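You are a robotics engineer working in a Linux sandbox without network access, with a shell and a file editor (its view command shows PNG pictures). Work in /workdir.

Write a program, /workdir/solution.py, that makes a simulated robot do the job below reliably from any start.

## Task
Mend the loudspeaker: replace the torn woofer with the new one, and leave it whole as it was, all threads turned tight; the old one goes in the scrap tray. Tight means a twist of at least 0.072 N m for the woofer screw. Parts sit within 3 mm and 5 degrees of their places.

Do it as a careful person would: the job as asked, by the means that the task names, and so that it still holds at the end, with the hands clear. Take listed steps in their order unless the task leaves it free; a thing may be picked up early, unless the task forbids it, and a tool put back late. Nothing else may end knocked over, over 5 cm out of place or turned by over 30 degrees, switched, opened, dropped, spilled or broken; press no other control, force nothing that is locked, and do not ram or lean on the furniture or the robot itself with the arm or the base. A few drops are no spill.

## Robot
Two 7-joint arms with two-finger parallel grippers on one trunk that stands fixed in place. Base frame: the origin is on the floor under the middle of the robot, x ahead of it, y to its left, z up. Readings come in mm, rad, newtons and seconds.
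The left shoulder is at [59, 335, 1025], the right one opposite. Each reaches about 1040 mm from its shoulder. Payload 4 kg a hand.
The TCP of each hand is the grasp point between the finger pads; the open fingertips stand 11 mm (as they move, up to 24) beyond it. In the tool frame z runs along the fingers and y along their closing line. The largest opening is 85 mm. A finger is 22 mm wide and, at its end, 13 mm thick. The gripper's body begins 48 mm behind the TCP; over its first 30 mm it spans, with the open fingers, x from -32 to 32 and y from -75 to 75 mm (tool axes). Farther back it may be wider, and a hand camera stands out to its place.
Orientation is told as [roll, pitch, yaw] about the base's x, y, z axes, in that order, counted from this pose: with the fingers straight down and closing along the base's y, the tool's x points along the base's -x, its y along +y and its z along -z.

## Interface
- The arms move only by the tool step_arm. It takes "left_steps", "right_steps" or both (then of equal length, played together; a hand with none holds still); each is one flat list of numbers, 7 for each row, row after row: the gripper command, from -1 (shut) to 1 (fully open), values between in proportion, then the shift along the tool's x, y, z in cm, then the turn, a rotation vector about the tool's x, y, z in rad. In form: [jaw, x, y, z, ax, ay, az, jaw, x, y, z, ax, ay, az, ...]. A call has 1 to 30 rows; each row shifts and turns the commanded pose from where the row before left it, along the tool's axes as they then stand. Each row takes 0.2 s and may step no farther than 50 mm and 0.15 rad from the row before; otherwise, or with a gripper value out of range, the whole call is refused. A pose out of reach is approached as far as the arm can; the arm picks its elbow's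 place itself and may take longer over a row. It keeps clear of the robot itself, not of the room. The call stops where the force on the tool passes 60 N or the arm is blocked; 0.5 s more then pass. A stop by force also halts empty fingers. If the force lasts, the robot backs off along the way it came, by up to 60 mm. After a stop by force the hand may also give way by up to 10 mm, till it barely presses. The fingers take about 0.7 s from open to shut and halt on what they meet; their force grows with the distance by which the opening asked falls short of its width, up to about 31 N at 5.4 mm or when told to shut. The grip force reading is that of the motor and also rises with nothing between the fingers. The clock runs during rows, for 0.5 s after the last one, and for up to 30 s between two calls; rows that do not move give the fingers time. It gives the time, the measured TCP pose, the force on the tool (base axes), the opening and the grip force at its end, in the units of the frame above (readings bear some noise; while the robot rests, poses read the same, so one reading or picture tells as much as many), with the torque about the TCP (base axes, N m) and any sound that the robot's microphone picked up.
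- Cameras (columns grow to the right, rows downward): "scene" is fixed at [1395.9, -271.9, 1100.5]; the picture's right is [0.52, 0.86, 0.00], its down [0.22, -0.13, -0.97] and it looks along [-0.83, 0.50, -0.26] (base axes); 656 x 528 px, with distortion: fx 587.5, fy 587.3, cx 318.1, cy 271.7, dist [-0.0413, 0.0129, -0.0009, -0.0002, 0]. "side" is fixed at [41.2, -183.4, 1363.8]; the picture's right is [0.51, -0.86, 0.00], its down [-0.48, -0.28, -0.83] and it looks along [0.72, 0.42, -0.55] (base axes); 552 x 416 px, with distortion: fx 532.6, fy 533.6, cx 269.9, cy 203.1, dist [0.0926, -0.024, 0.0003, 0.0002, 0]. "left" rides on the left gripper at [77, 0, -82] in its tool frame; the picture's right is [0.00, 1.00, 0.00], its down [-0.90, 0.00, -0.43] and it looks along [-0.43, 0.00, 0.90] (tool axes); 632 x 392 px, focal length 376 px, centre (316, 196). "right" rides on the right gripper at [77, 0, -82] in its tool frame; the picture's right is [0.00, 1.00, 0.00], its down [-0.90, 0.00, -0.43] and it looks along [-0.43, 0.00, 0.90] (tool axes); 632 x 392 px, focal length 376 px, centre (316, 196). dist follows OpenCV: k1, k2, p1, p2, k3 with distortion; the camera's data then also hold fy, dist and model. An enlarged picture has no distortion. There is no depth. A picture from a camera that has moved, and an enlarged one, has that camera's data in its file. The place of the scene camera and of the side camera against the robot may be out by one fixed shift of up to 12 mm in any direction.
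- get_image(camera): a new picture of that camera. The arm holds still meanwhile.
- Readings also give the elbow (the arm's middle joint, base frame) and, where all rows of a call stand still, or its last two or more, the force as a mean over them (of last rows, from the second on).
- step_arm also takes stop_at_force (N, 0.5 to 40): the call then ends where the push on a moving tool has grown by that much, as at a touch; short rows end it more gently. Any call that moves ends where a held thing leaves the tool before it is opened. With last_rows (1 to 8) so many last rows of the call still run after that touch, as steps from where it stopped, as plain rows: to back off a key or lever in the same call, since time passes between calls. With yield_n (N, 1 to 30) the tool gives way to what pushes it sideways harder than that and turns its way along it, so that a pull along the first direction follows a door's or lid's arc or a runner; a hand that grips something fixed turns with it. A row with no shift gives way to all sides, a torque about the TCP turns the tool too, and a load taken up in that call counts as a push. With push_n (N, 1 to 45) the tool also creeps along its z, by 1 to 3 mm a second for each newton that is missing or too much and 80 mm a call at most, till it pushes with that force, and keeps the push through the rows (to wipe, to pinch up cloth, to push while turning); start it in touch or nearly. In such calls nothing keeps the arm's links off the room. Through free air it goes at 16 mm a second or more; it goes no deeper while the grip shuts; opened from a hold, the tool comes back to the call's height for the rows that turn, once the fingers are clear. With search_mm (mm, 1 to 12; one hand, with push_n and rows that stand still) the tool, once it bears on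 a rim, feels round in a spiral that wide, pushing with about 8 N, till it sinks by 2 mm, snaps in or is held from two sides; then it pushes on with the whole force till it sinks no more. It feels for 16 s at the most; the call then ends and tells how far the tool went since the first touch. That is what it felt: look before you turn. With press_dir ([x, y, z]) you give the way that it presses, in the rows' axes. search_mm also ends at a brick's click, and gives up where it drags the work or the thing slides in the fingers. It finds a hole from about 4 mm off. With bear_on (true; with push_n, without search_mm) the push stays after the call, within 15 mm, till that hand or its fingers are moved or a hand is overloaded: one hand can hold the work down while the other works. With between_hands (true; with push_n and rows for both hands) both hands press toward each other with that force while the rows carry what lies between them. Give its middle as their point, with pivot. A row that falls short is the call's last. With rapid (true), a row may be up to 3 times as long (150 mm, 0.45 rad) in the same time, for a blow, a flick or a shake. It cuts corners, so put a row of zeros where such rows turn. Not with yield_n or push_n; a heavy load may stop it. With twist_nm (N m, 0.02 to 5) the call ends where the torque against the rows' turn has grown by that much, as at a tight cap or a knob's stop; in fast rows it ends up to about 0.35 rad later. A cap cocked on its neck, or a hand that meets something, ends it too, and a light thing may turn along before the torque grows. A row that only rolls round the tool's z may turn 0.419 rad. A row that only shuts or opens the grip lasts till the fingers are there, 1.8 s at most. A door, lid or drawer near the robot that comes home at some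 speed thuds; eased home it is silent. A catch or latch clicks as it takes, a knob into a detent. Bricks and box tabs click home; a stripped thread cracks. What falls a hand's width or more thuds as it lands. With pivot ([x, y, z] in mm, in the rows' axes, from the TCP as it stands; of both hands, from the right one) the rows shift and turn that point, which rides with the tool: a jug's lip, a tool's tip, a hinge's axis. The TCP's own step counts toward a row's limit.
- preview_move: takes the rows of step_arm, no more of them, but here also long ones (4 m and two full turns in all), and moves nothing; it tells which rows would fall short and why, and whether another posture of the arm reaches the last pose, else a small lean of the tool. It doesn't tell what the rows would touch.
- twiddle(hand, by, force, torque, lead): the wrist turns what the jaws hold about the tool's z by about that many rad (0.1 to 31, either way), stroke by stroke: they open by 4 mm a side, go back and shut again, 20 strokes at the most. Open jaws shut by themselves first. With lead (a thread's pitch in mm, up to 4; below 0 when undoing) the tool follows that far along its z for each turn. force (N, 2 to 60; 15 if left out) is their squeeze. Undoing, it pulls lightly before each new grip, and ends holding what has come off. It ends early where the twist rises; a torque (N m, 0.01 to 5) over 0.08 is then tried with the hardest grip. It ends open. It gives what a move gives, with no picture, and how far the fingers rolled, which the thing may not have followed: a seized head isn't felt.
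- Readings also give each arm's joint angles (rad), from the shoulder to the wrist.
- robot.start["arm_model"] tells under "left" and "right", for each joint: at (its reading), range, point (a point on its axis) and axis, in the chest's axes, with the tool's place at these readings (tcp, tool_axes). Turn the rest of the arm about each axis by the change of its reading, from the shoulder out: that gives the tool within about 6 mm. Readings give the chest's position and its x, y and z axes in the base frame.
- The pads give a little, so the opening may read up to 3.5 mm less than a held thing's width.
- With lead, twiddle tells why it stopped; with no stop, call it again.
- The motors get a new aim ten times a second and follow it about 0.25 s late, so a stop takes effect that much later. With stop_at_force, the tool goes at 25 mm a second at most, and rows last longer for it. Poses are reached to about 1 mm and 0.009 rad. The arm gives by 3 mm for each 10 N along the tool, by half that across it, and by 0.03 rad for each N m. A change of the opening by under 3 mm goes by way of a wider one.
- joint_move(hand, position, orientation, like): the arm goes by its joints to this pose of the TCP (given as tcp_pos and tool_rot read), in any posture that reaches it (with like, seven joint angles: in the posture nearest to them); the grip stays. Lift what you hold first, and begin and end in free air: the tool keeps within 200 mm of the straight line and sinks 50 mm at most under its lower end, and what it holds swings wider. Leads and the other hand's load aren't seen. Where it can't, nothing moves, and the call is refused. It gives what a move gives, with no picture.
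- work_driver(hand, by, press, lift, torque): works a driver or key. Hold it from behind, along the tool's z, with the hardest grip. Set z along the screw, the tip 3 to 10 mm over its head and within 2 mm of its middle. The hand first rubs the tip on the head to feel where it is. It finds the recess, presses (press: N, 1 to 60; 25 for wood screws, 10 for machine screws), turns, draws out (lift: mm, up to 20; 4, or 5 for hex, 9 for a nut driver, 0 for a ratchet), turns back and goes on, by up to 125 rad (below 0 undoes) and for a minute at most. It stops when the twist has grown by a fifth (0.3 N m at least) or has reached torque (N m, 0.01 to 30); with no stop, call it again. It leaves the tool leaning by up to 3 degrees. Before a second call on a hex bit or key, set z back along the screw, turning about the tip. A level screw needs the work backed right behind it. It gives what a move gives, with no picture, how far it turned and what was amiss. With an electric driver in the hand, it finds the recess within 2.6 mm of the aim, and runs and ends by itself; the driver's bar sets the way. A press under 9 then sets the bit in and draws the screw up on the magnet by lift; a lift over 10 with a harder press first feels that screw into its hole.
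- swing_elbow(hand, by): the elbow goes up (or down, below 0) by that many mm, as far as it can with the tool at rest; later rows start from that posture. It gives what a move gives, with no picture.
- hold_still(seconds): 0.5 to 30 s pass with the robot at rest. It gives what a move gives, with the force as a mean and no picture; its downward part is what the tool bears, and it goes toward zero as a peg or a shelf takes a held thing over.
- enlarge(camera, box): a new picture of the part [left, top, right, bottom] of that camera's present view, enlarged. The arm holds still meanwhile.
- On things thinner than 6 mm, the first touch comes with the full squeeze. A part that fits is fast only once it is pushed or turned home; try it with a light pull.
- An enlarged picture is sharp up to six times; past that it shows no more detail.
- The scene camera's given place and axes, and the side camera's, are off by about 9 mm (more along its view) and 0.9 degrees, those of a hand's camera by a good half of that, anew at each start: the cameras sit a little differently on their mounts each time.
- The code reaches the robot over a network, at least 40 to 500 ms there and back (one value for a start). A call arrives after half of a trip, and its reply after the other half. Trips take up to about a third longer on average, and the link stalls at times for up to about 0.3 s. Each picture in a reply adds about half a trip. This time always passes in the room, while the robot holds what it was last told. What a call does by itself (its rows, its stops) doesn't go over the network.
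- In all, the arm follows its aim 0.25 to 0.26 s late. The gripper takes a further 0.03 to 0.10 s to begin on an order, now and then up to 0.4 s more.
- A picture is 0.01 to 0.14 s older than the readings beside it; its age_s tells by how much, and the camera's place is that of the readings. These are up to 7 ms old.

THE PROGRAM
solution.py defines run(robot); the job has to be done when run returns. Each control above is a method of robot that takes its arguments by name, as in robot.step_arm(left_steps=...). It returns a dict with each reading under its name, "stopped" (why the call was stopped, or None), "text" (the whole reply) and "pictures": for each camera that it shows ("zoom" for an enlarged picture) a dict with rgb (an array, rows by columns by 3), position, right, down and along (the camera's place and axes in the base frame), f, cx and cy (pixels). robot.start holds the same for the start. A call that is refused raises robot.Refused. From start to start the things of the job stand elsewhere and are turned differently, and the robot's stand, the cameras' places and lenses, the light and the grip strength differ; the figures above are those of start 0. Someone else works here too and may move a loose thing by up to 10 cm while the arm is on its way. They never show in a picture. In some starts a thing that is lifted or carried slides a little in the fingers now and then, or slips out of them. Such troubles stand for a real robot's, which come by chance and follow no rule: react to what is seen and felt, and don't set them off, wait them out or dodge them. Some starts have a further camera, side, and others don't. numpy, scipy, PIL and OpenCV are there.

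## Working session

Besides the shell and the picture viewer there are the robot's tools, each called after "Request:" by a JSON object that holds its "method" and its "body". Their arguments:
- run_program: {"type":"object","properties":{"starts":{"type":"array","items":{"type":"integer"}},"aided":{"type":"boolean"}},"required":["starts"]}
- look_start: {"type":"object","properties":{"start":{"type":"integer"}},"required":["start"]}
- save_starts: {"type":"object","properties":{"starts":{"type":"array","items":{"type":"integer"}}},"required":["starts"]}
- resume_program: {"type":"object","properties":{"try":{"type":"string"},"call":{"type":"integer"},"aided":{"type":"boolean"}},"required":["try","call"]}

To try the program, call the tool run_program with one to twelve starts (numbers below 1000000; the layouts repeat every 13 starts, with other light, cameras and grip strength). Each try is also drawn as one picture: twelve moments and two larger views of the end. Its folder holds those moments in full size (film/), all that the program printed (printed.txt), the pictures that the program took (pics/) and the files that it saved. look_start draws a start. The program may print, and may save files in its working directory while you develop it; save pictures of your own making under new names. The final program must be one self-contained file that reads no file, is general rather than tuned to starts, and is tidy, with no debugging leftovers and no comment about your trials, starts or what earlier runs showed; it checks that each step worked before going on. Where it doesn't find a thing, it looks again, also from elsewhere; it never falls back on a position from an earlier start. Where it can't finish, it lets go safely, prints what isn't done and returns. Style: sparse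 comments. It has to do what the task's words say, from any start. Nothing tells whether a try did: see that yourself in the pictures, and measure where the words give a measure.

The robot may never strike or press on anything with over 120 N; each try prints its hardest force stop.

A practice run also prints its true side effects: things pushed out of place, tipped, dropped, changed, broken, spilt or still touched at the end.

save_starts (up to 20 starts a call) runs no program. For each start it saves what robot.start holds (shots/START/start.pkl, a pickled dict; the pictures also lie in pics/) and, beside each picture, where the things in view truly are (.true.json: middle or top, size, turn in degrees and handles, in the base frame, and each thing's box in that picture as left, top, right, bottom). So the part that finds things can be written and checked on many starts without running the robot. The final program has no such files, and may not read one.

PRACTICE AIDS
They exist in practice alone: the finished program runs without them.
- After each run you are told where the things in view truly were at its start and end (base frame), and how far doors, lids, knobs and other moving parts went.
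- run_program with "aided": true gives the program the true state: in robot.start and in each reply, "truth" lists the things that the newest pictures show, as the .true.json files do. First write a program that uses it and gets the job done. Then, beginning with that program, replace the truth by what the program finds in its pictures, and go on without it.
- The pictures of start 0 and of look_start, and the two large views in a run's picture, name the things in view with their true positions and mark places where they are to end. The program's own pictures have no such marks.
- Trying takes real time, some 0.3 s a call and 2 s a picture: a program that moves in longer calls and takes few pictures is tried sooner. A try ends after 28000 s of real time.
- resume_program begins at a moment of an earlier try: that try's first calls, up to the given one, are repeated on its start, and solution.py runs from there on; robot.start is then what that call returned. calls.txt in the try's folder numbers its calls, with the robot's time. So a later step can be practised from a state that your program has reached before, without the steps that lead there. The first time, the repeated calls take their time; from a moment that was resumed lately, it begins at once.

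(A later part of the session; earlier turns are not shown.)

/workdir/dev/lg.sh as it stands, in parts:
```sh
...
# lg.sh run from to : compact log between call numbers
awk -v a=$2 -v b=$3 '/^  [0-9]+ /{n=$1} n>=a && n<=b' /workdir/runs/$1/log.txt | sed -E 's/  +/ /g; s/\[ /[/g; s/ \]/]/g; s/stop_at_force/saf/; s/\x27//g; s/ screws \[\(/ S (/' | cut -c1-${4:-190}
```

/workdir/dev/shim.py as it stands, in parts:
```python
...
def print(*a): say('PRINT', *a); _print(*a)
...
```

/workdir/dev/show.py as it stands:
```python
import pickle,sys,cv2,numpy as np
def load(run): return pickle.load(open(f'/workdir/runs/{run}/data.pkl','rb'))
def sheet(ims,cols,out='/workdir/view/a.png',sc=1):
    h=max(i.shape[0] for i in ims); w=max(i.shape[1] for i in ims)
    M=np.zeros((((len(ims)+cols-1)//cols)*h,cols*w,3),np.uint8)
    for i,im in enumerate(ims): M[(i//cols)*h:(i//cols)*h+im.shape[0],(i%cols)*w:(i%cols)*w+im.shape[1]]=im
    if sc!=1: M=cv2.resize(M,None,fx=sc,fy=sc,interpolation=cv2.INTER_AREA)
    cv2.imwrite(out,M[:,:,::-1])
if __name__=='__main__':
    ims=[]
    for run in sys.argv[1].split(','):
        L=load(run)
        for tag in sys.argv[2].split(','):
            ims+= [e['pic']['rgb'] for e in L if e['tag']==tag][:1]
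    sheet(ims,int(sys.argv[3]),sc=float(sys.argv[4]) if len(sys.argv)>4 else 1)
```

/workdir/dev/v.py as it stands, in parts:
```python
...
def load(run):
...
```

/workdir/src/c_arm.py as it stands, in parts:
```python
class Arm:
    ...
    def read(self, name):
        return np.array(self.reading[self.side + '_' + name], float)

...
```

Request:
{"method": "run_program", "body": {"starts": [0,1,2,3,5,6,10,11,12,17,20,21], "aided": true}}

```text
start 0: the program ran to its end; ended at 433 s after 241 calls; force stops 0; side effects: woofer new on the floor; picture: runs/039_start0/film.png
truly, at the start (base frame, mm): spare loudspeaker middle [666.0, 184.0, 806.0], turned 2.0 degrees; new woofer middle [462.0, 99.0, 773.0], turned -99.0 degrees; woofer screw middle [630.0, 104.0, 867.0], turned 2.0 degrees; woofer screw middle [627.0, 182.0, 867.0], turned 2.0 degrees; woofer screw middle [708.0, 106.0, 867.0], turned 2.0 degrees; woofer screw middle [705.0, 184.0, 867.0], turned 2.0 degrees; torn woofer middle [667.0, 144.0, 853.0], turned 2.0 degrees; scrap tray top [885.0, 125.0, 744.0], turned 0.0 degrees; electric cross screwdriver middle [426.0, 289.0, 899.0], turned -8.0 degrees; cross screwdriver middle [509.0, 276.0, 841.0], turned -8.0 degrees; way bar (green end pushed in: it drives in; red: o middle [427.0, 293.0, 848.0], slid to -5.0 (shut -5.0, open 5.0); electric cross screwdriver shaft middle [426.0, 288.0, 795.0], turned to -0.0 degrees (shut 0.0, open 360.0); tool block middle [468.0, 282.0, 775.0], turned -8.0 degrees
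truly, at the end (base frame, mm): spare loudspeaker middle [666.0, 184.0, 806.0], turned 2.0 degrees; new woofer middle [265.0, 88.0, 33.0], turned 156.0 degrees; woofer screw middle [610.0, 229.0, 878.0], turned -175.0 degrees; woofer screw middle [608.0, 279.0, 878.0], turned -126.0 degrees; woofer screw middle [719.0, 232.0, 878.0], turned -129.0 degrees; woofer screw middle [719.0, 282.0, 878.0], turned -57.0 degrees; torn woofer middle [867.0, 129.0, 777.0], turned 2.0 degrees; scrap tray top [885.0, 125.0, 744.0], turned 0.0 degrees; electric cross screwdriver middle [427.0, 288.0, 899.0], turned -8.0 degrees
truly, parts that move: way bar (green end pushed in: it drives in; red: o slides from -5 (shut) to 5 (open) mm: -5 at the start, -5 to -5 on the way, -5 at the end; electric cross screwdriver shaft turns from 0 (shut) to 360 (open) degrees: -0 at the start, -0.3 to 16175.9 on the way, 16175.7 at the end
stopped the woofer is nowhere to be seen fit_new_woofer

start 1: the program ran to its end; ended at 683 s after 426 calls; force stops 0; side effects: none; picture: runs/039_start1/film.png
truly, at the start (base frame, mm): spare loudspeaker middle [634.0, 93.0, 806.0], turned 2.0 degrees; new woofer middle [437.0, -4.0, 773.0], turned 90.0 degrees; woofer screw middle [597.0, 13.0, 867.0], turned 2.0 degrees; woofer screw middle [595.0, 91.0, 867.0], turned 2.0 degrees; woofer screw middle [675.0, 15.0, 867.0], turned 2.0 degrees; woofer screw middle [673.0, 93.0, 867.0], turned 2.0 degrees; torn woofer middle [635.0, 53.0, 853.0], turned 2.0 degrees; scrap tray top [835.0, 25.0, 744.0], turned 0.0 degrees; cross screwdriver middle [445.0, 238.0, 841.0], turned 5.0 degrees; electric cross screwdriver middle [362.0, 232.0, 899.0], turned 5.0 degrees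; way bar (green end pushed in: it drives in; red: o middle [361.0, 237.0, 848.0], slid to -5.0 (shut -5.0, open 5.0); electric cross screwdriver shaft middle [362.0, 231.0, 795.0], turned to -0.0 degrees (shut 0.0, open 360.0); tool block middle [404.0, 235.0, 775.0], turned 5.0 degrees; leaflet middle [816.0, 370.0, 873.0], turned -6.0 degrees
truly, at the end (base frame, mm): spare loudspeaker middle [632.0, 94.0, 806.0], turned 1.0 degrees; new woofer middle [632.0, 54.0, 853.0], turned 91.0 degrees; woofer screw middle [594.0, 14.0, 867.0], turned 30.0 degrees; woofer screw middle [593.0, 92.0, 867.0], turned -94.0 degrees; woofer screw middle [672.0, 15.0, 867.0], turned -29.0 degrees; woofer screw middle [671.0, 93.0, 867.0], turned -24.0 degrees; torn woofer middle [820.0, 33.0, 777.0], turned 6.0 degrees; scrap tray top [835.0, 25.0, 744.0], turned 0.0 degrees; electric cross screwdriver middle [362.0, 235.0, 899.0], turned 5.0 degrees; way bar (green end pushed in: it drives in; red: o middle [361.0, 239.0, 848.0], slid to -5.0 (shut -5.0, open 5.0); cross screwdriver middle [445.0, 240.0, 841.0], turned 4.0 degrees; electric cross screwdriver shaft middle [362.0, 233.0, 795.0], turned to 4486.6 degrees (shut 0.0, open 360.0); tool block middle [404.0, 236.0, 775.0], turned 4.0 degrees
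truly, parts that move: way bar (green end pushed in: it drives in; red: o slides from -5 (shut) to 5 (open) mm: -5 at the start, -5 to 5 on the way, -5 at the end; electric cross screwdriver shaft turns from 0 (shut) to 360 (open) degrees: -0 at the start, -0 to 15986 on the way, 4486.6 at the end
done

start 2: the program ran to its end; ended at 709 s after 414 calls; force stops 0; side effects: none; picture: runs/039_start2/film.png
truly, at the start (base frame, mm): spare loudspeaker middle [627.0, 62.0, 806.0], turned 3.0 degrees; new woofer middle [450.0, 13.0, 773.0], turned 150.0 degrees; woofer screw middle [593.0, -19.0, 867.0], turned 3.0 degrees; woofer screw middle [589.0, 58.0, 867.0], turned 3.0 degrees; woofer screw middle [671.0, -15.0, 867.0], turned 3.0 degrees; woofer screw middle [666.0, 63.0, 867.0], turned 3.0 degrees; torn woofer middle [630.0, 22.0, 853.0], turned 3.0 degrees; scrap tray top [835.0, 25.0, 744.0], turned 0.0 degrees; electric cross screwdriver middle [353.0, 166.0, 899.0], turned 34.0 degrees; cross screwdriver middle [423.0, 211.0, 841.0], turned 34.0 degrees; way bar (green end pushed in: it drives in; red: o middle [350.0, 169.0, 848.0], slid to -5.0 (shut -5.0, open 5.0); electric cross screwdriver shaft middle [353.0, 165.0, 795.0], turned to -0.0 degrees (shut 0.0, open 360.0); tool block middle [388.0, 188.0, 775.0], turned 34.0 degrees
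truly, at the end (base frame, mm): spare loudspeaker middle [627.0, 61.0, 806.0], turned 3.0 degrees; new woofer middle [630.0, 22.0, 853.0], turned -177.0 degrees; woofer screw middle [592.0, -20.0, 867.0], turned -90.0 degrees; woofer screw middle [588.0, 58.0, 867.0], turned 41.0 degrees; woofer screw middle [670.0, -16.0, 867.0], turned -89.0 degrees; woofer screw middle [666.0, 62.0, 867.0], turned 99.0 degrees; torn woofer middle [819.0, 31.0, 777.0], turned 10.0 degrees; scrap tray top [835.0, 25.0, 744.0], turned 0.0 degrees; electric cross screwdriver middle [356.0, 166.0, 899.0], turned 35.0 degrees; way bar (green end pushed in: it drives in; red: o middle [352.0, 169.0, 848.0], slid to -5.0 (shut -5.0, open 5.0); cross screwdriver middle [422.0, 211.0, 841.0], turned 34.0 degrees; electric cross screwdriver shaft middle [353.0, 165.0, 795.0], turned to 6600.2 degrees (shut 0.0, open 360.0); tool block middle [388.0, 188.0, 775.0], turned 34.0 degrees
truly, parts that move: way bar (green end pushed in: it drives in; red: o slides from -5 (shut) to 5 (open) mm: -5 at the start, -5 to 5 on the way, -5 at the end; electric cross screwdriver shaft turns from 0 (shut) to 360 (open) degrees: -0 at the start, -0 to 15856.8 on the way, 6600.2 at the end
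done

start 3: the program ran to its end; ended at 663 s after 421 calls; force stops 0; side effects: none; picture: runs/039_start3/film.png
truly, at the start (base frame, mm): spare loudspeaker middle [682.0, 142.0, 806.0], turned 0.0 degrees; new woofer middle [503.0, 65.0, 773.0], turned -152.0 degrees; woofer screw middle [643.0, 63.0, 867.0], turned 0.0 degrees; woofer screw middle [643.0, 141.0, 867.0], turned 0.0 degrees; woofer screw middle [721.0, 63.0, 867.0], turned 0.0 degrees; woofer screw middle [721.0, 141.0, 867.0], turned 0.0 degrees; torn woofer middle [682.0, 102.0, 853.0], turned 0.0 degrees; scrap tray top [885.0, 75.0, 744.0], turned 0.0 degrees; electric cross screwdriver middle [439.0, 231.0, 899.0], turned 22.0 degrees; way bar (green end pushed in: it drives in; red: o middle [438.0, 236.0, 848.0], slid to -5.0 (shut -5.0, open 5.0); cross screwdriver middle [517.0, 261.0, 841.0], turned 22.0 degrees; tool block middle [479.0, 246.0, 775.0], turned 22.0 degrees
truly, at the end (base frame, mm): spare loudspeaker middle [682.0, 142.0, 806.0], turned 0.0 degrees; new woofer middle [681.0, 102.0, 853.0], turned 180.0 degrees; woofer screw middle [642.0, 64.0, 867.0], turned -70.0 degrees; woofer screw middle [642.0, 142.0, 867.0], turned 107.0 degrees; torn woofer middle [868.0, 79.0, 777.0], turned -1.0 degrees; scrap tray top [885.0, 75.0, 744.0], turned 0.0 degrees; electric cross screwdriver middle [438.0, 235.0, 899.0], turned 21.0 degrees; way bar (green end pushed in: it drives in; red: o middle [436.0, 240.0, 848.0], slid to -5.0 (shut -5.0, open 5.0); cross screwdriver middle [517.0, 262.0, 841.0], turned 20.0 degrees; electric cross screwdriver shaft middle [438.0, 235.0, 795.0], turned to 5743.4 degrees (shut 0.0, open 360.0); tool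 block middle [477.0, 249.0, 775.0], turned 19.0 degrees
truly, parts that move: way bar (green end pushed in: it drives in; red: o slides from -5 (shut) to 5 (open) mm: -5 at the start, -5 to 5 on the way, -5 at the end; electric cross screwdriver shaft turns from 0 (shut) to 360 (open) degrees: -0 at the start, -0 to 15307.7 on the way, 5743.4 at the end
done

start 5: the program ran to its end; ended at 710 s after 427 calls; force stops 0; side effects: none; picture: runs/039_start5/film.png
truly, at the start (base frame, mm): spare loudspeaker middle [567.0, -24.0, 806.0], turned -2.0 degrees; new woofer middle [325.0, -67.0, 773.0], turned -56.0 degrees; woofer screw middle [526.0, -102.0, 867.0], turned -2.0 degrees; woofer screw middle [528.0, -24.0, 867.0], turned -2.0 degrees; woofer screw middle [604.0, -105.0, 867.0], turned -2.0 degrees; woofer screw middle [606.0, -27.0, 867.0], turned -2.0 degrees; torn woofer middle [566.0, -64.0, 853.0], turned -2.0 degrees; scrap tray top [785.0, -75.0, 744.0], turned 0.0 degrees; electric cross screwdriver middle [302.0, 128.0, 899.0], turned -22.0 degrees; cross screwdriver middle [379.0, 96.0, 841.0], turned -22.0 degrees; way bar (green end pushed in: it drives in; red: o middle [304.0, 133.0, 848.0], slid to -5.0 (shut -5.0, open 5.0); electric cross screwdriver shaft middle [302.0, 128.0, 795.0], turned to -0.0 degrees (shut 0.0, open 360.0); tool block middle [341.0, 112.0, 775.0], turned -22.0 degrees; leaflet middle [692.0, 236.0, 873.0], turned -7.0 degrees
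truly, at the end (base frame, mm): spare loudspeaker middle [567.0, -24.0, 806.0], turned -3.0 degrees; new woofer middle [565.0, -64.0, 853.0], turned -93.0 degrees; woofer screw middle [524.0, -102.0, 867.0], turned 53.0 degrees; woofer screw middle [528.0, -24.0, 867.0], turned -80.0 degrees; woofer screw middle [602.0, -105.0, 867.0], turned 46.0 degrees; woofer screw middle [606.0, -27.0, 867.0], turned 94.0 degrees; torn woofer middle [770.0, -66.0, 777.0], turned 8.0 degrees; scrap tray top [785.0, -75.0, 744.0], turned 0.0 degrees; electric cross screwdriver middle [304.0, 125.0, 899.0], turned -22.0 degrees; way bar (green end pushed in: it drives in; red: o middle [305.0, 131.0, 849.0], slid to -5.0 (shut -5.0, open 5.0); cross screwdriver middle [380.0, 96.0, 841.0], turned -23.0 degrees; electric cross screwdriver shaft middle [302.0, 128.0, 795.0], turned to 3128.0 degrees (shut 0.0, open 360.0); tool block middle [341.0, 112.0, 775.0], turned -23.0 degrees
truly, parts that move: way bar (green end pushed in: it drives in; red: o slides from -5 (shut) to 5 (open) mm: -5 at the start, -5 to 5 on the way, -5 at the end; electric cross screwdriver shaft turns from 0 (shut) to 360 (open) degrees: -0 at the start, -0 to 16011.6 on the way, 3128 at the end
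done

start 6: the program ran to its end; ended at 736 s after 414 calls; force stops 0; side effects: none; picture: runs/039_start6/film.png
truly, at the start (base frame, mm): spare loudspeaker middle [639.0, 80.0, 806.0], turned 0.0 degrees; new woofer middle [441.0, 21.0, 773.0], turned -177.0 degrees; woofer screw middle [600.0, 1.0, 867.0], turned 0.0 degrees; woofer screw middle [600.0, 79.0, 867.0], turned 0.0 degrees; woofer screw middle [678.0, 1.0, 867.0], turned 0.0 degrees; woofer screw middle [678.0, 79.0, 867.0], turned 0.0 degrees; torn woofer middle [639.0, 40.0, 853.0], turned 0.0 degrees; scrap tray top [835.0, 25.0, 744.0], turned 0.0 degrees; electric cross screwdriver middle [379.0, 214.0, 899.0], turned -16.0 degrees; cross screwdriver middle [459.0, 191.0, 841.0], turned -16.0 degrees; way bar (green end pushed in: it drives in; red: o middle [380.0, 219.0, 848.0], slid to -5.0 (shut -5.0, open 5.0); electric cross screwdriver shaft middle [378.0, 214.0, 795.0], turned to -0.0 degrees (shut 0.0, open 360.0); tool block middle [419.0, 202.0, 775.0], turned -16.0 degrees; leaflet middle [731.0, 419.0, 873.0], turned -9.0 degrees
truly, at the end (base frame, mm): spare loudspeaker middle [639.0, 80.0, 806.0], turned 0.0 degrees; new woofer middle [638.0, 40.0, 853.0], turned 180.0 degrees; woofer screw middle [600.0, 1.0, 867.0], turned -126.0 degrees; woofer screw middle [600.0, 79.0, 867.0], turned -43.0 degrees; woofer screw middle [678.0, 1.0, 867.0], turned -141.0 degrees; woofer screw middle [678.0, 79.0, 867.0], turned 40.0 degrees; torn woofer middle [817.0, 30.0, 777.0], turned 4.0 degrees; scrap tray top [835.0, 25.0, 744.0], turned 0.0 degrees; electric cross screwdriver middle [381.0, 215.0, 899.0], turned -15.0 degrees; way bar (green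 end pushed in: it drives in; red: o middle [381.0, 219.0, 848.0], slid to -5.0 (shut -5.0, open 5.0); cross screwdriver middle [458.0, 190.0, 841.0], turned -16.0 degrees; electric cross screwdriver shaft middle [378.0, 214.0, 795.0], turned to 7838.6 degrees (shut 0.0, open 360.0); tool block middle [419.0, 202.0, 775.0], turned -16.0 degrees
truly, parts that move: way bar (green end pushed in: it drives in; red: o slides from -5 (shut) to 5 (open) mm: -5 at the start, -5 to 5 on the way, -5 at the end; electric cross screwdriver shaft turns from 0 (shut) to 360 (open) degrees: -0 at the start, -0 to 17074.9 on the way, 7838.6 at the end
done

start 10: the program ran to its end; ended at 758 s after 401 calls; force stops 0; side effects: none; picture: runs/039_start10/film.png
truly, at the start (base frame, mm): spare loudspeaker middle [634.0, 25.0, 806.0], turned 10.0 degrees; new woofer middle [376.0, -28.0, 773.0], turned -70.0 degrees; woofer screw middle [610.0, -60.0, 867.0], turned 10.0 degrees; woofer screw middle [596.0, 17.0, 867.0], turned 10.0 degrees; woofer screw middle [673.0, 31.0, 867.0], turned 10.0 degrees; torn woofer middle [641.0, -15.0, 853.0], turned 10.0 degrees; scrap tray top [835.0, -25.0, 744.0], turned 0.0 degrees; electric cross screwdriver middle [379.0, 178.0, 899.0], turned -16.0 degrees; cross screwdriver middle [459.0, 154.0, 841.0], turned -16.0 degrees; tool block middle [419.0, 166.0, 775.0], turned -16.0 degrees
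truly, at the end (base frame, mm): spare loudspeaker middle [634.0, 24.0, 806.0], turned 10.0 degrees; new woofer middle [640.0, -16.0, 853.0], turned -80.0 degrees; torn woofer middle [818.0, -18.0, 777.0], turned 18.0 degrees; scrap tray top [835.0, -25.0, 744.0], turned 0.0 degrees; electric cross screwdriver middle [379.0, 177.0, 899.0], turned -15.0 degrees; way bar (green end pushed in: it drives in; red: o middle [380.0, 182.0, 848.0], slid to -5.0 (shut -5.0, open 5.0); cross screwdriver middle [459.0, 154.0, 841.0], turned -16.0 degrees; electric cross screwdriver shaft middle [379.0, 177.0, 795.0], turned to 8403.6 degrees (shut 0.0, open 360.0); tool block middle [419.0, 166.0, 775.0], turned -16.0 degrees
truly, parts that move: way bar (green end pushed in: it drives in; red: o slides from -5 (shut) to 5 (open) mm: -5 at the start, -5 to 5 on the way, -5 at the end; electric cross screwdriver shaft turns from 0 (shut) to 360 (open) degrees: -0 at the start, -0 to 17685.9 on the way, 8403.6 at the end
done

start 11: the program ran to its end; ended at 688 s after 428 calls; force stops 0; side effects: none; picture: runs/039_start11/film.png
truly, at the start (base frame, mm): spare loudspeaker middle [646.0, 46.0, 806.0], turned 6.0 degrees; new woofer middle [379.0, -31.0, 773.0], turned 40.0 degrees; woofer screw middle [615.0, -36.0, 867.0], turned 6.0 degrees; woofer screw middle [607.0, 41.0, 867.0], turned 6.0 degrees; woofer screw middle [693.0, -28.0, 867.0], turned 6.0 degrees; woofer screw middle [685.0, 49.0, 867.0], turned 6.0 degrees; torn woofer middle [650.0, 6.0, 853.0], turned 6.0 degrees; scrap tray top [835.0, 25.0, 744.0], turned 0.0 degrees; cross screwdriver middle [426.0, 144.0, 841.0], turned 25.0 degrees; electric cross screwdriver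 middle [350.0, 110.0, 899.0], turned 25.0 degrees; way bar (green end pushed in: it drives in; red: o middle [348.0, 114.0, 848.0], slid to -5.0 (shut -5.0, open 5.0); tool block middle [389.0, 127.0, 775.0], turned 25.0 degrees; electric cross screwdriver shaft middle [351.0, 109.0, 795.0], turned to -0.0 degrees (shut 0.0, open 360.0); leaflet middle [728.0, 390.0, 873.0], turned -17.0 degrees
truly, at the end (base frame, mm): spare loudspeaker middle [646.0, 46.0, 806.0], turned 6.0 degrees; new woofer middle [650.0, 7.0, 853.0], turned 5.0 degrees; woofer screw middle [615.0, -36.0, 867.0], turned 23.0 degrees; woofer screw middle [607.0, 41.0, 867.0], turned -9.0 degrees; woofer screw middle [693.0, -28.0, 867.0], turned -38.0 degrees; woofer screw middle [684.0, 49.0, 867.0], turned 17.0 degrees; torn woofer middle [817.0, 32.0, 777.0], turned 20.0 degrees; scrap tray top [835.0, 25.0, 744.0], turned 0.0 degrees; electric cross screwdriver middle [348.0, 114.0, 899.0], turned 25.0 degrees; way bar (green end pushed in: it drives in; red: o middle [346.0, 117.0, 848.0], slid to -5.0 (shut -5.0, open 5.0); cross screwdriver middle [424.0, 146.0, 841.0], turned 24.0 degrees; electric cross screwdriver shaft middle [349.0, 112.0, 795.0], turned to 4966.4 degrees (shut 0.0, open 360.0); tool block middle [387.0, 129.0, 775.0], turned 24.0 degrees
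truly, parts that move: way bar (green end pushed in: it drives in; red: o slides from -5 (shut) to 5 (open) mm: -5 at the start, -5 to 5 on the way, -5 at the end; electric cross screwdriver shaft turns from 0 (shut) to 360 (open) degrees: -0 at the start, -0.3 to 16304.1 on the way, 4966.4 at the end
done

start 12: the program ran to its end; ended at 420 s after 219 calls; force stops 0; side effects: none; picture: runs/039_start12/film.png
truly, at the start (base frame, mm): spare loudspeaker middle [646.0, 226.0, 806.0], turned -5.0 degrees; new woofer middle [409.0, 104.0, 773.0], turned -173.0 degrees; woofer screw middle [600.0, 151.0, 867.0], turned -5.0 degrees; woofer screw middle [607.0, 228.0, 867.0], turned -5.0 degrees; woofer screw middle [677.0, 144.0, 867.0], turned -5.0 degrees; woofer screw middle [684.0, 221.0, 867.0], turned -5.0 degrees; torn woofer middle [642.0, 186.0, 853.0], turned -5.0 degrees; scrap tray top [835.0, 125.0, 744.0], turned 0.0 degrees; electric cross screwdriver middle [353.0, 263.0, 899.0], turned 15.0 degrees; cross screwdriver middle [434.0, 284.0, 841.0], turned 15.0 degrees; way bar (green end pushed in: it drives in; red: o middle [352.0, 268.0, 848.0], slid to -5.0 (shut -5.0, open 5.0); electric cross screwdriver shaft middle [353.0, 263.0, 795.0], turned to -0.0 degrees (shut 0.0, open 360.0); tool block middle [394.0, 273.0, 775.0], turned 15.0 degrees
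truly, at the end (base frame, mm): spare loudspeaker middle [646.0, 226.0, 806.0], turned -5.0 degrees; new woofer middle [201.0, 22.0, 78.0], turned -77.0 degrees; woofer screw middle [595.0, 277.0, 878.0], turned 10.0 degrees; woofer screw middle [599.0, 327.0, 878.0], turned 55.0 degrees; woofer screw middle [705.0, 267.0, 878.0], turned 94.0 degrees; woofer screw middle [709.0, 317.0, 878.0], turned -170.0 degrees; torn woofer middle [818.0, 131.0, 777.0], turned -5.0 degrees; scrap tray top [835.0, 125.0, 744.0], turned 0.0 degrees; electric cross screwdriver middle [355.0, 263.0, 899.0], turned 15.0 degrees; way bar (green end pushed in: it drives in; red: o middle [353.0, 268.0, 848.0], slid to -5.0 (shut -5.0, open 5.0)
truly, parts that move: way bar (green end pushed in: it drives in; red: o slides from -5 (shut) to 5 (open) mm: -5 at the start, -5 to -5 on the way, -5 at the end; electric cross screwdriver shaft turns from 0 (shut) to 360 (open) degrees: -0 at the start, -0.2 to 16957 on the way, 16957 at the end
stopped the woofer is nowhere to be seen fit_new_woofer

start 17: the program ran to its end; ended at 403 s after 225 calls; force stops 0; side effects: woofer new on the floor; picture: runs/039_start17/film.png
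truly, at the start (base frame, mm): spare loudspeaker middle [633.0, 41.0, 806.0], turned -9.0 degrees; new woofer middle [409.0, -37.0, 773.0], turned -136.0 degrees; woofer screw middle [581.0, -30.0, 867.0], turned -9.0 degrees; woofer screw middle [594.0, 47.0, 867.0], turned -9.0 degrees; woofer screw middle [658.0, -43.0, 867.0], turned -9.0 degrees; woofer screw middle [671.0, 34.0, 867.0], turned -9.0 degrees; torn woofer middle [626.0, 2.0, 853.0], turned -9.0 degrees; scrap tray top [835.0, -25.0, 744.0], turned 0.0 degrees; electric cross screwdriver middle [380.0, 166.0, 899.0], turned -2.0 degrees; cross screwdriver middle [463.0, 162.0, 841.0], turned -2.0 degrees; way bar (green end pushed in: it drives in; red: o middle [380.0, 171.0, 848.0], slid to -5.0 (shut -5.0, open 5.0); electric cross screwdriver shaft middle [380.0, 165.0, 795.0], turned to -0.0 degrees (shut 0.0, open 360.0); tool block middle [422.0, 163.0, 775.0], turned -2.0 degrees
truly, at the end (base frame, mm): spare loudspeaker middle [633.0, 41.0, 806.0], turned -9.0 degrees; new woofer middle [449.0, -326.0, 33.0], turned 103.0 degrees; woofer screw middle [587.0, 96.0, 878.0], turned 107.0 degrees; woofer screw middle [595.0, 145.0, 878.0], turned -90.0 degrees; woofer screw middle [695.0, 77.0, 878.0], turned 150.0 degrees; woofer screw middle [703.0, 127.0, 878.0], turned 113.0 degrees; torn woofer middle [819.0, -19.0, 777.0], turned -5.0 degrees; scrap tray top [835.0, -25.0, 744.0], turned 0.0 degrees; electric cross screwdriver middle [382.0, 166.0, 899.0], turned -2.0 degrees; way bar (green end pushed in: it drives in; red: o middle [381.0, 170.0, 848.0], slid to -5.0 (shut -5.0, open 5.0)
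truly, parts that move: way bar (green end pushed in: it drives in; red: o slides from -5 (shut) to 5 (open) mm: -5 at the start, -5 to -5 on the way, -5 at the end; electric cross screwdriver shaft turns from 0 (shut) to 360 (open) degrees: -0 at the start, -0.1 to 16082.8 on the way, 16082.8 at the end
stopped the woofer is nowhere to be seen fit_new_woofer

start 20: the program ran to its end; ended at 781 s after 450 calls; force stops 0; side effects: none; picture: runs/039_start20/film.png
truly, at the start (base frame, mm): spare loudspeaker middle [628.0, 111.0, 806.0], turned -5.0 degrees; new woofer middle [397.0, 51.0, 773.0], turned -85.0 degrees; woofer screw middle [583.0, 35.0, 867.0], turned -5.0 degrees; woofer screw middle [589.0, 113.0, 867.0], turned -5.0 degrees; woofer screw middle [660.0, 29.0, 867.0], turned -5.0 degrees; woofer screw middle [667.0, 107.0, 867.0], turned -5.0 degrees; torn woofer middle [625.0, 71.0, 853.0], turned -5.0 degrees; scrap tray top [835.0, 75.0, 744.0], turned 0.0 degrees; electric cross screwdriver middle [362.0, 248.0, 899.0], turned -14.0 degrees; cross screwdriver middle [443.0, 227.0, 841.0], turned -14.0 degrees; way bar (green end pushed in: it drives in; red: o middle [363.0, 252.0, 848.0], slid to -5.0 (shut -5.0, open 5.0); electric cross screwdriver shaft middle [362.0, 247.0, 795.0], turned to -0.0 degrees (shut 0.0, open 360.0); tool block middle [403.0, 237.0, 775.0], turned -14.0 degrees; leaflet middle [762.0, 408.0, 873.0], turned -7.0 degrees
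truly, at the end (base frame, mm): spare loudspeaker middle [627.0, 110.0, 806.0], turned -5.0 degrees; new woofer middle [623.0, 71.0, 853.0], turned -96.0 degrees; woofer screw middle [581.0, 35.0, 867.0], turned 179.0 degrees; woofer screw middle [588.0, 113.0, 867.0], turned -174.0 degrees; woofer screw middle [659.0, 28.0, 867.0], turned 148.0 degrees; woofer screw middle [666.0, 106.0, 867.0], turned 127.0 degrees; torn woofer middle [818.0, 79.0, 777.0], turned -2.0 degrees; scrap tray top [835.0, 75.0, 744.0], turned 0.0 degrees; electric cross screwdriver middle [363.0, 248.0, 899.0], turned -14.0 degrees; way bar (green end pushed in: it drives in; red: o middle [364.0, 253.0, 848.0], slid to -5.0 (shut -5.0, open 5.0); cross screwdriver middle [443.0, 228.0, 841.0], turned -14.0 degrees; electric cross screwdriver shaft middle [362.0, 248.0, 795.0], turned to 7110.6 degrees (shut 0.0, open 360.0); tool block middle [403.0, 237.0, 775.0], turned -15.0 degrees
truly, parts that move: way bar (green end pushed in: it drives in; red: o slides from -5 (shut) to 5 (open) mm: -5 at the start, -5 to 5 on the way, -5 at the end; electric cross screwdriver shaft turns from 0 (shut) to 360 (open) degrees: -0 at the start, -0.2 to 16531.6 on the way, 7110.6 at the end
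done

start 21: the program ran to its end; ended at 718 s after 400 calls; force stops 0; side effects: none; picture: runs/039_start21/film.png
truly, at the start (base frame, mm): spare loudspeaker middle [634.0, 77.0, 806.0], turned -10.0 degrees; new woofer middle [408.0, 4.0, 773.0], turned 174.0 degrees; woofer screw middle [583.0, 6.0, 867.0], turned -10.0 degrees; woofer screw middle [596.0, 82.0, 867.0], turned -10.0 degrees; woofer screw middle [660.0, -8.0, 867.0], turned -10.0 degrees; woofer screw middle [673.0, 69.0, 867.0], turned -10.0 degrees; torn woofer middle [628.0, 37.0, 853.0], turned -10.0 degrees; scrap tray top [835.0, 25.0, 744.0], turned 0.0 degrees; electric cross screwdriver middle [376.0, 206.0, 899.0], turned 26.0 degrees; cross screwdriver middle [451.0, 242.0, 841.0], turned 26.0 degrees; way bar (green end pushed in: it drives in; red: o middle [374.0, 210.0, 848.0], slid to -5.0 (shut -5.0, open 5.0); electric cross screwdriver shaft middle [376.0, 205.0, 795.0], turned to -0.0 degrees (shut 0.0, open 360.0); tool block middle [414.0, 224.0, 775.0], turned 26.0 degrees
truly, at the end (base frame, mm): spare loudspeaker middle [634.0, 77.0, 806.0], turned -10.0 degrees; new woofer middle [627.0, 37.0, 853.0], turned -10.0 degrees; woofer screw middle [581.0, 6.0, 867.0], turned 155.0 degrees; woofer screw middle [595.0, 83.0, 867.0], turned -19.0 degrees; woofer screw middle [658.0, -7.0, 867.0], turned 154.0 degrees; woofer screw middle [672.0, 69.0, 867.0], turned -162.0 degrees; torn woofer middle [815.0, 31.0, 777.0], turned -5.0 degrees; scrap tray top [835.0, 25.0, 744.0], turned 0.0 degrees; electric cross screwdriver middle [378.0, 204.0, 899.0], turned 27.0 degrees; way bar (green end pushed in: it drives in; red: o middle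 [375.0, 209.0, 849.0], slid to -5.0 (shut -5.0, open 5.0); cross screwdriver middle [451.0, 242.0, 841.0], turned 26.0 degrees; electric cross screwdriver shaft middle [377.0, 205.0, 795.0], turned to 7538.3 degrees (shut 0.0, open 360.0); tool block middle [414.0, 224.0, 775.0], turned 26.0 degrees
truly, parts that move: way bar (green end pushed in: it drives in; red: o slides from -5 (shut) to 5 (open) mm: -5 at the start, -5 to 5 on the way, -5 at the end; electric cross screwdriver shaft turns from 0 (shut) to 360 (open) degrees: -0 at the start, -0 to 16830.9 on the way, 7538.3 at the end
done
```

```bash
cd /workdir; for s in 0 1 2 3 5 6 10 11 12 17 20 21; do echo "== $s"; grep -E "#PLAN.*[0-9]|#DROP|tip_upright.* l |PRINT" runs/039_start$s/log.txt | sed -E 's/  +/ /g' | cut -c1-170; done
```

```text
== 0
#PLAN scrap_old_woofer {'woofer': [61.67197279937148]}
#DROP woofer row 0
#PLAN fit_new_woofer {'woofer': [175.72799603471734]}
#DROP woofer row 5
PRINT stopped the woofer is nowhere to be seen fit_new_woofer
== 1
#PLAN fit_new_woofer {'woofer': [60.81053980241837]}
#DROP woofer row 0
PRINT done
== 2
#PLAN fit_new_woofer {'woofer': [69.21908123171589]}
#DROP woofer row 0
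PRINT done
== 3
#PLAN scrap_old_woofer {'woofer': [52.85273910903212]}
#DROP woofer row 0
#PLAN fit_new_woofer {'woofer': [172.7151172139251]}
#DROP woofer row 5
PRINT done
== 5
#PLAN scrap_old_woofer {'woofer': [41.994885311904795]}
#DROP woofer row 4
#PLAN fit_new_woofer {'woofer': [168.88754257120578]}
#DROP woofer row 5
PRINT done
== 6
#PLAN scrap_old_woofer {'woofer': [48.52830146218367]}
#DROP woofer row 4
#PLAN fit_new_woofer {'woofer': [32.41079419189244]}
#DROP woofer row 3
PRINT done
== 10
#PLAN fit_new_woofer {'woofer': [70.32212622573277]}
#DROP woofer row 0
 211 392 fit_new_woofer/find_woofer/tip_upright l 30 [274.1 -60.1 945.9] F [ 0.5 -0.2 0.4] Tz 0.02 w 34.1 j 1.66 -1.28 
 212 393 fit_new_woofer/find_woofer/tip_upright l 3 [274.5 -59.3 876.2] F [ 1.3 -0.5 1.3] Tz -0.02 w 34.1 j 1.77 -1.29 
 213 396 fit_new_woofer/find_woofer/tip_upright l 11 {'stop_at_force': 3} [273.9 -58.8 836.6] F [ 0.4 0.6 -0.5] Tz 0.01 w 34.1 j 1.81 -1.29 
 214 400 fit_new_woofer/find_woofer/tip_upright l 16 {'stop_at_force': 8} [332.8 -49.7 836.7] F [ 0.3 0.5 -0.2] Tz -0.02 w 34.1 j 1.73 -1.17 
 215 402 fit_new_woofer/find_woofer/tip_upright l 4 [333.6 -48.8 876.6] F [-0.3 0.4 0. ] Tz 0.03 w 34.1 j 1.69 -1.16 
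PRINT done
== 11
#PLAN fit_new_woofer {'woofer': [72.68817355950571]}
#DROP woofer row 1
PRINT done
== 12
#PLAN fit_new_woofer {'woofer': [161.31277460741128]}
#DROP woofer row 5
PRINT stopped the woofer is nowhere to be seen fit_new_woofer
== 17
#PLAN fit_new_woofer {'woofer': [157.15913726782722]}
#DROP woofer row 5
PRINT stopped the woofer is nowhere to be seen fit_new_woofer
== 20
#PLAN scrap_old_woofer {'woofer': [39.87494545001531]}
#DROP woofer row 3
#PLAN fit_new_woofer {'woofer': [130.60290800052712]}
#DROP woofer row 3
 232 402 fit_new_woofer/find_woofer/tip_upright l 16 [456. 120.4 876.5] F [-0.8 0.9 0.2] Tz 0.02 w 33.8 j 1.75 1.43 
 233 405 fit_new_woofer/find_woofer/tip_upright l 11 {'stop_at_force': 3} [456.8 119.7 835.8] F [-0.2 0.9 0.4] Tz 0.0 w 33.8 j 1.79 1.39 
 234 409 fit_new_woofer/find_woofer/tip_upright l 16 {'stop_at_force': 8} [419.4 71.9 836.3] F [ 0.4 -0.7 0.4] Tz 0.0 w 33.8 j 1.81 1.25 
 235 411 fit_new_woofer/find_woofer/tip_upright l 4 [419.4 70.4 876.3] F [0.7 0. 1.6] Tz 0.0 w 33.8 j 1.76 1.29 
PRINT done
== 21
#PLAN fit_new_woofer {'woofer': [133.36614750664052]}
#DROP woofer row 4
PRINT done
```

```bash
cd /workdir; for s in 119 123; do echo == $s; grep -B6 -A3 "PRINT" runs/037_start$s/log.txt | sed -E 's/  +/ /g' | cut -c1-250; done; for s in 0 12 17; do echo == $s; grep -A14 "#DROP woofer row 5" runs/039_start$s/log.txt | grep -v "# search" | sed -E 's/  +/ /g' | cut -c1-200; done
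```

```text
== 119
 198 321 fit_new_woofer/lift_woofer l 2 [446.2 17.8 814.9] F [-0.1 0.5 -0.3] Tz 0.03 w 34.4 j 1.91 0.46 
# put miss [-0.48 0.02 0.4 ]
 199 323 fit_new_woofer/lift_woofer l 4 [446.6 17.8 815.1] F [1. 0.6 1.2] Tz 0.02 w 19.8 j 1.90 0.46 
 200 325 fit_new_woofer/lift_woofer l 5 {'stop_at_force': 14} [446.9 17.5 826.2] F [-0.1 0.6 -4.7] Tz 0.0 w 19.8 j 1.89 0.45 
 201 327 fit_new_woofer/lift_woofer l 6 [446.2 17.9 876.3] F [-0.1 -0.2 -4.2] Tz -0.01 w 19.8 j 1.84 0.46 
 202 329 fit_new_woofer/carry l 14 [470.9 21.6 979.7] F [ 0.7 0.2 -0.3] Tz -0.04 w 0.0 j 1.62 0.39 !! ['stopped in row 8 (left hand): the held thing left the tool; the commanded pose is now the measured one']
PRINT stopped: the woofer slipped out of the hand. Not done: fit new woofer, put in screws, tighten screws
 203 330 let_go r 3 [ 350.6 -430.2 1150.3] F [ 1.3 -0.6 0.2] Tz 0.0 w 85.1 j 1.53 2.48 
 204 332 let_go l 4 [470.1 20.6 980.1] F [ 0.4 0.3 -0.5] Tz 0.01 w 19.6 j 1.62 0.39 
 205 333 let_go l 3 [ 470. 20.6 1000.6] F [0.4 0.3 0.6] Tz 0.03 w 19.6 j 1.58 0.39 
== 123
 211 318 fit_new_woofer/lift_woofer l 2 [436. 23.1 814.6] F [-0.9 -0.6 0.1] Tz 0.03 w 34.5 j 1.96 -0.51 
 212 319 fit_new_woofer/lift_woofer l 2 [434.5 22.9 815.5] F [1.3 0.7 0.5] Tz 0.0 w 34.5 j 1.97 -0.52 
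# put miss [-0.77 -0.05 1.11]
 213 321 fit_new_woofer/lift_woofer l 4 [434.6 23.2 815.6] F [-0.7 1.3 0.5] Tz 0.02 w 19.7 j 1.97 -0.52 
 214 322 fit_new_woofer/lift_woofer l 5 {'stop_at_force': 14} [434.7 22.8 826.8] F [ 0. 0. -3.9] Tz 0.03 w 19.7 j 1.96 -0.51 
 215 324 fit_new_woofer/lift_woofer l 6 [435.1 22.2 876. ] F [0.3 0.4 0.5] Tz 0.01 w 0.2 j 1.90 -0.47 !! ['stopped in row 6 (left hand): the held thing left the tool; the commanded pose is now the measured one']
PRINT stopped: the woofer slipped out of the hand. Not done: fit new woofer, put in screws, tighten screws
 216 326 let_go r 3 [ 350.2 -429.9 1150. ] F [-0.7 0. -0.2] Tz 0.02 w 85.3 j 1.53 2.49 
 217 327 let_go l 4 [435. 22.3 875.9] F [-0.3 -0.5 0.8] Tz 0.0 w 20.3 j 1.90 -0.47 
 218 328 let_go l 3 [433.9 23.7 896.6] F [ 0.8 0.4 -0.2] Tz 0.01 w 20.3 j 1.88 -0.46 
== 0
#DROP woofer row 5
 219 373 fit_new_woofer/seat_woofer/carry l 12 [417.6 145.2 980.4] F [-0.3 0.8 0.6] Tz 0.0 w 0.0 j 1.98 -0.32 !! ['heard: thud, thud, thud']
 220 375 fit_new_woofer/set_down l 4 [417.6 145.2 980.4] F [ 0.1 0.5 -0.9] Tz 0.01 w 14.7 j 1.98 -0.32 
 221 376 fit_new_woofer/set_down l 3 [417.4 145.2 998. ] F [ 0. -0.1 -0.5] Tz 0.02 w 14.7 j 1.94 -0.30 
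 222 378 fit_new_woofer/find_cabinet l 9 [ 609.4 198. 1019.5] F [ 0. -0.1 0.1] Tz 0.05 w 14.7 j 1.39 -0.06 
 223 get_image fit_new_woofer/find_cabinet
# settle BOX [667.19 143.73 869.79] 1.9 sup 0.61
# cabinet [667.19 143.73 869.79] 1.87 sup 0.61 err [-0.21 -0.3 -0.21] 2.0 screws [([-54.4, 87.1, 8.2], 0), ([-54.7, 137.1, 8.2], 0), ([54.7, 86.5, 8.2], 0), ([56.3, 136.5, 8.2], 0)]
 224 385 fit_new_woofer/find_woofer/scan l 27 [ 425.5 142. 1133.7] F [-0.2 -0.4 -0.1] Tz 0.0 w 14.7 j 1.12 2.37 
 225 get_image fit_new_woofer/find_woofer/scan
== 12
#DROP woofer row 5
 197 357 fit_new_woofer/seat_woofer/carry l 12 [450.4 120.5 977.4] F [0. 0.3 0.2] Tz 0.01 w 0.0 j 1.85 -0.65 !! ['heard: thud, thud']
 198 359 fit_new_woofer/set_down l 4 [450.3 120.5 977.4] F [ 1.1 -0.6 -0.2] Tz 0.04 w 14.6 j 1.85 -0.65 
 199 360 fit_new_woofer/set_down l 3 [450.4 120.5 998.4] F [ 0. -0.4 -0.5] Tz 0.04 w 14.6 j 1.81 -0.63 
 200 362 fit_new_woofer/find_cabinet l 8 [ 589.2 236.9 1023. ] F [ 0.1 -0.4 -0.3] Tz -0.01 w 14.6 j 1.48 -0.06 
 201 get_image fit_new_woofer/find_cabinet
# settle BOX [642.43 186.38 869.92] 355.0 sup 0.63
# cabinet [642.43 186.38 869.92] 355.01 sup 0.63 err [-0.08 0.23 -0.08] -5.0 screws [([-55.1, 86.1, 8.1], 0), ([-55.5, 136.3, 8.1], 0), ([55.3, 85.8, 8.1], 0), ([54.9, 135.9, 8.1], 0)]
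 202 369 fit_new_woofer/find_woofer/scan l 27 [ 433.8 119.7 1133.4] F [-0.6 0.4 0.5] Tz 0.01 w 14.6 j 1.12 2.37 
 203 get_image fit_new_woofer/find_woofer/scan
== 17
#DROP woofer row 5
 203 336 fit_new_woofer/seat_woofer/carry l 12 [454.8 -23.6 979. ] F [-0.3 -0.2 1.2] Tz 0.04 w 0.2 j 1.58 0.34 !! ['heard: thud, thud']
 204 337 fit_new_woofer/set_down l 4 [454.8 -23.6 979.1] F [ 0.3 -0.1 -0.6] Tz -0.02 w 15.0 j 1.58 0.34 
 205 339 fit_new_woofer/set_down l 3 [454.2 -23.2 999.3] F [-0.1 -0.6 0.9] Tz 0.0 w 15.0 j 1.54 0.34 
 206 341 fit_new_woofer/find_cabinet l 8 [ 581.6 65. 1021.7] F [-0.9 -0.7 -0.9] Tz 0.02 w 15.0 j 1.32 0.03 
 207 get_image fit_new_woofer/find_cabinet
# settle BOX [626.68 1.69 869.9 ] 350.7 sup 0.73
# cabinet [626.68 1.69 869.9 ] 350.71 sup 0.73 err [-0.06 0.2 -0.1 ] -9.0 screws [([-54.4, 86.7, 8.1], 0), ([-54.4, 136.3, 8.1], 0), ([55.3, 85.3, 8.1], 0), ([55.1, 136.0, 8.1], 0)]
 208 347 fit_new_woofer/find_woofer/scan l 26 [ 385.8 -11.7 1125.3] F [ 0.1 0. -0.2] Tz -0.01 w 15.0 j 1.14 2.37 
 209 get_image fit_new_woofer/find_woofer/scan
```

View /workdir/runs/039_start20/film.png

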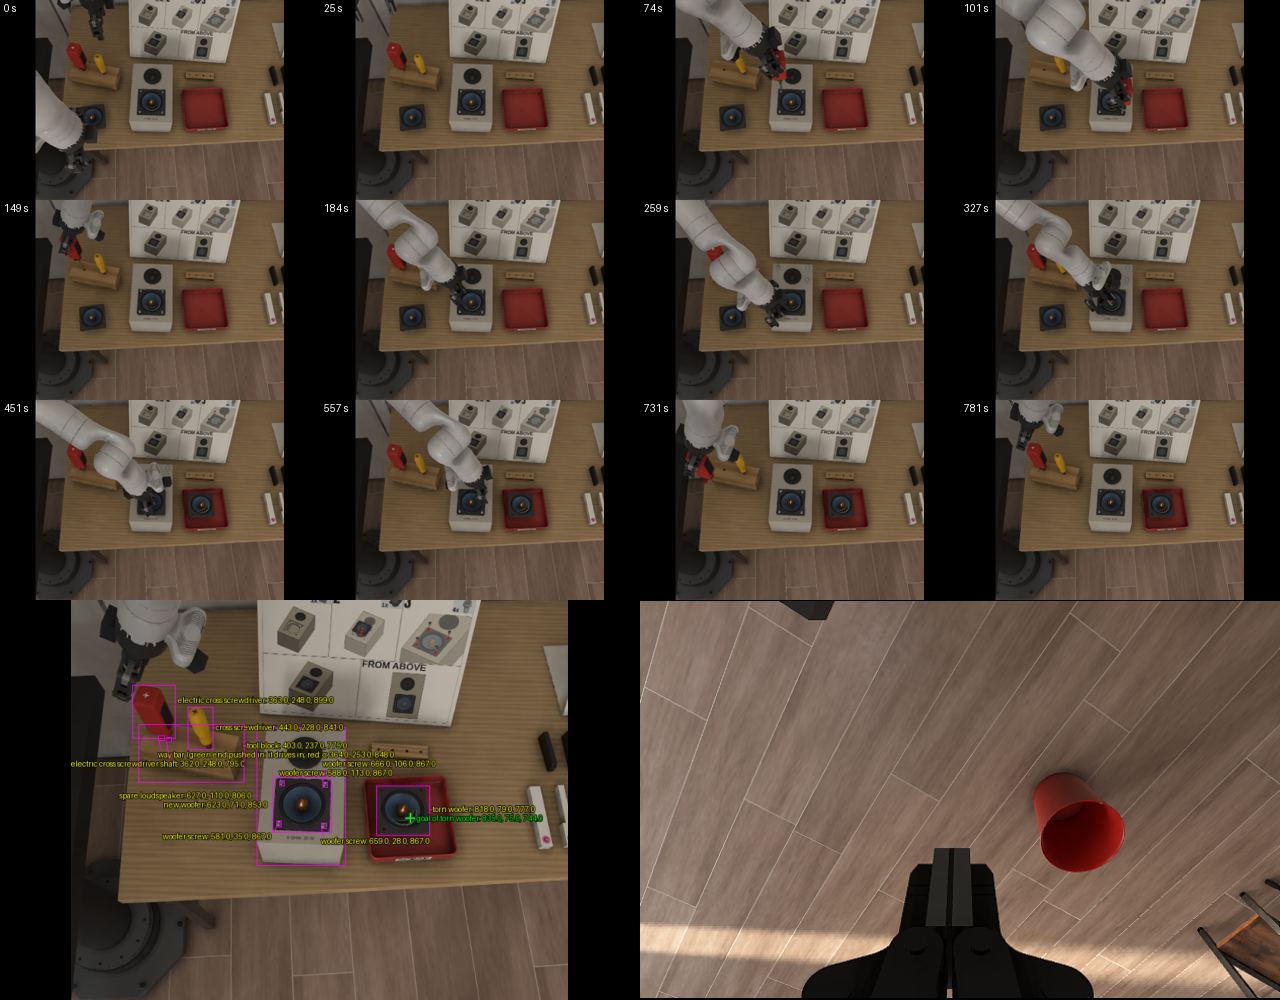

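```bash
cd /workdir; cat > dev/w9.py <<'EOF'
exec(open('/workdir/dev/v.py').read())
ims=[]
for s in (1,2,3,10,20,21):
    L=load('039_start%d'%s)
    E=[e for e in L if e['tag'] in('fit_new_woofer/lift_woofer',)][:1]+[e for e in L if 'find_woofer/scan' in e['tag'] and 'fit_new' in e['tag']][:1]
    for e in E: ims.append(np.uint8(np.clip(np.array(e['pic']['rgb'])*1.5,0,255)))
sheet(ims[:12],3)
import os
print({tuple(np.round(pickle.load(open(f,'rb'))['chest position'])) for f in glob.glob('/workdir/shots/*/start.pkl')})
EOF
python dev/w9.py; ls shots | wc -l
```

```text
{(np.float64(0.0), np.float64(0.0), np.float64(1025.0))}
13
```

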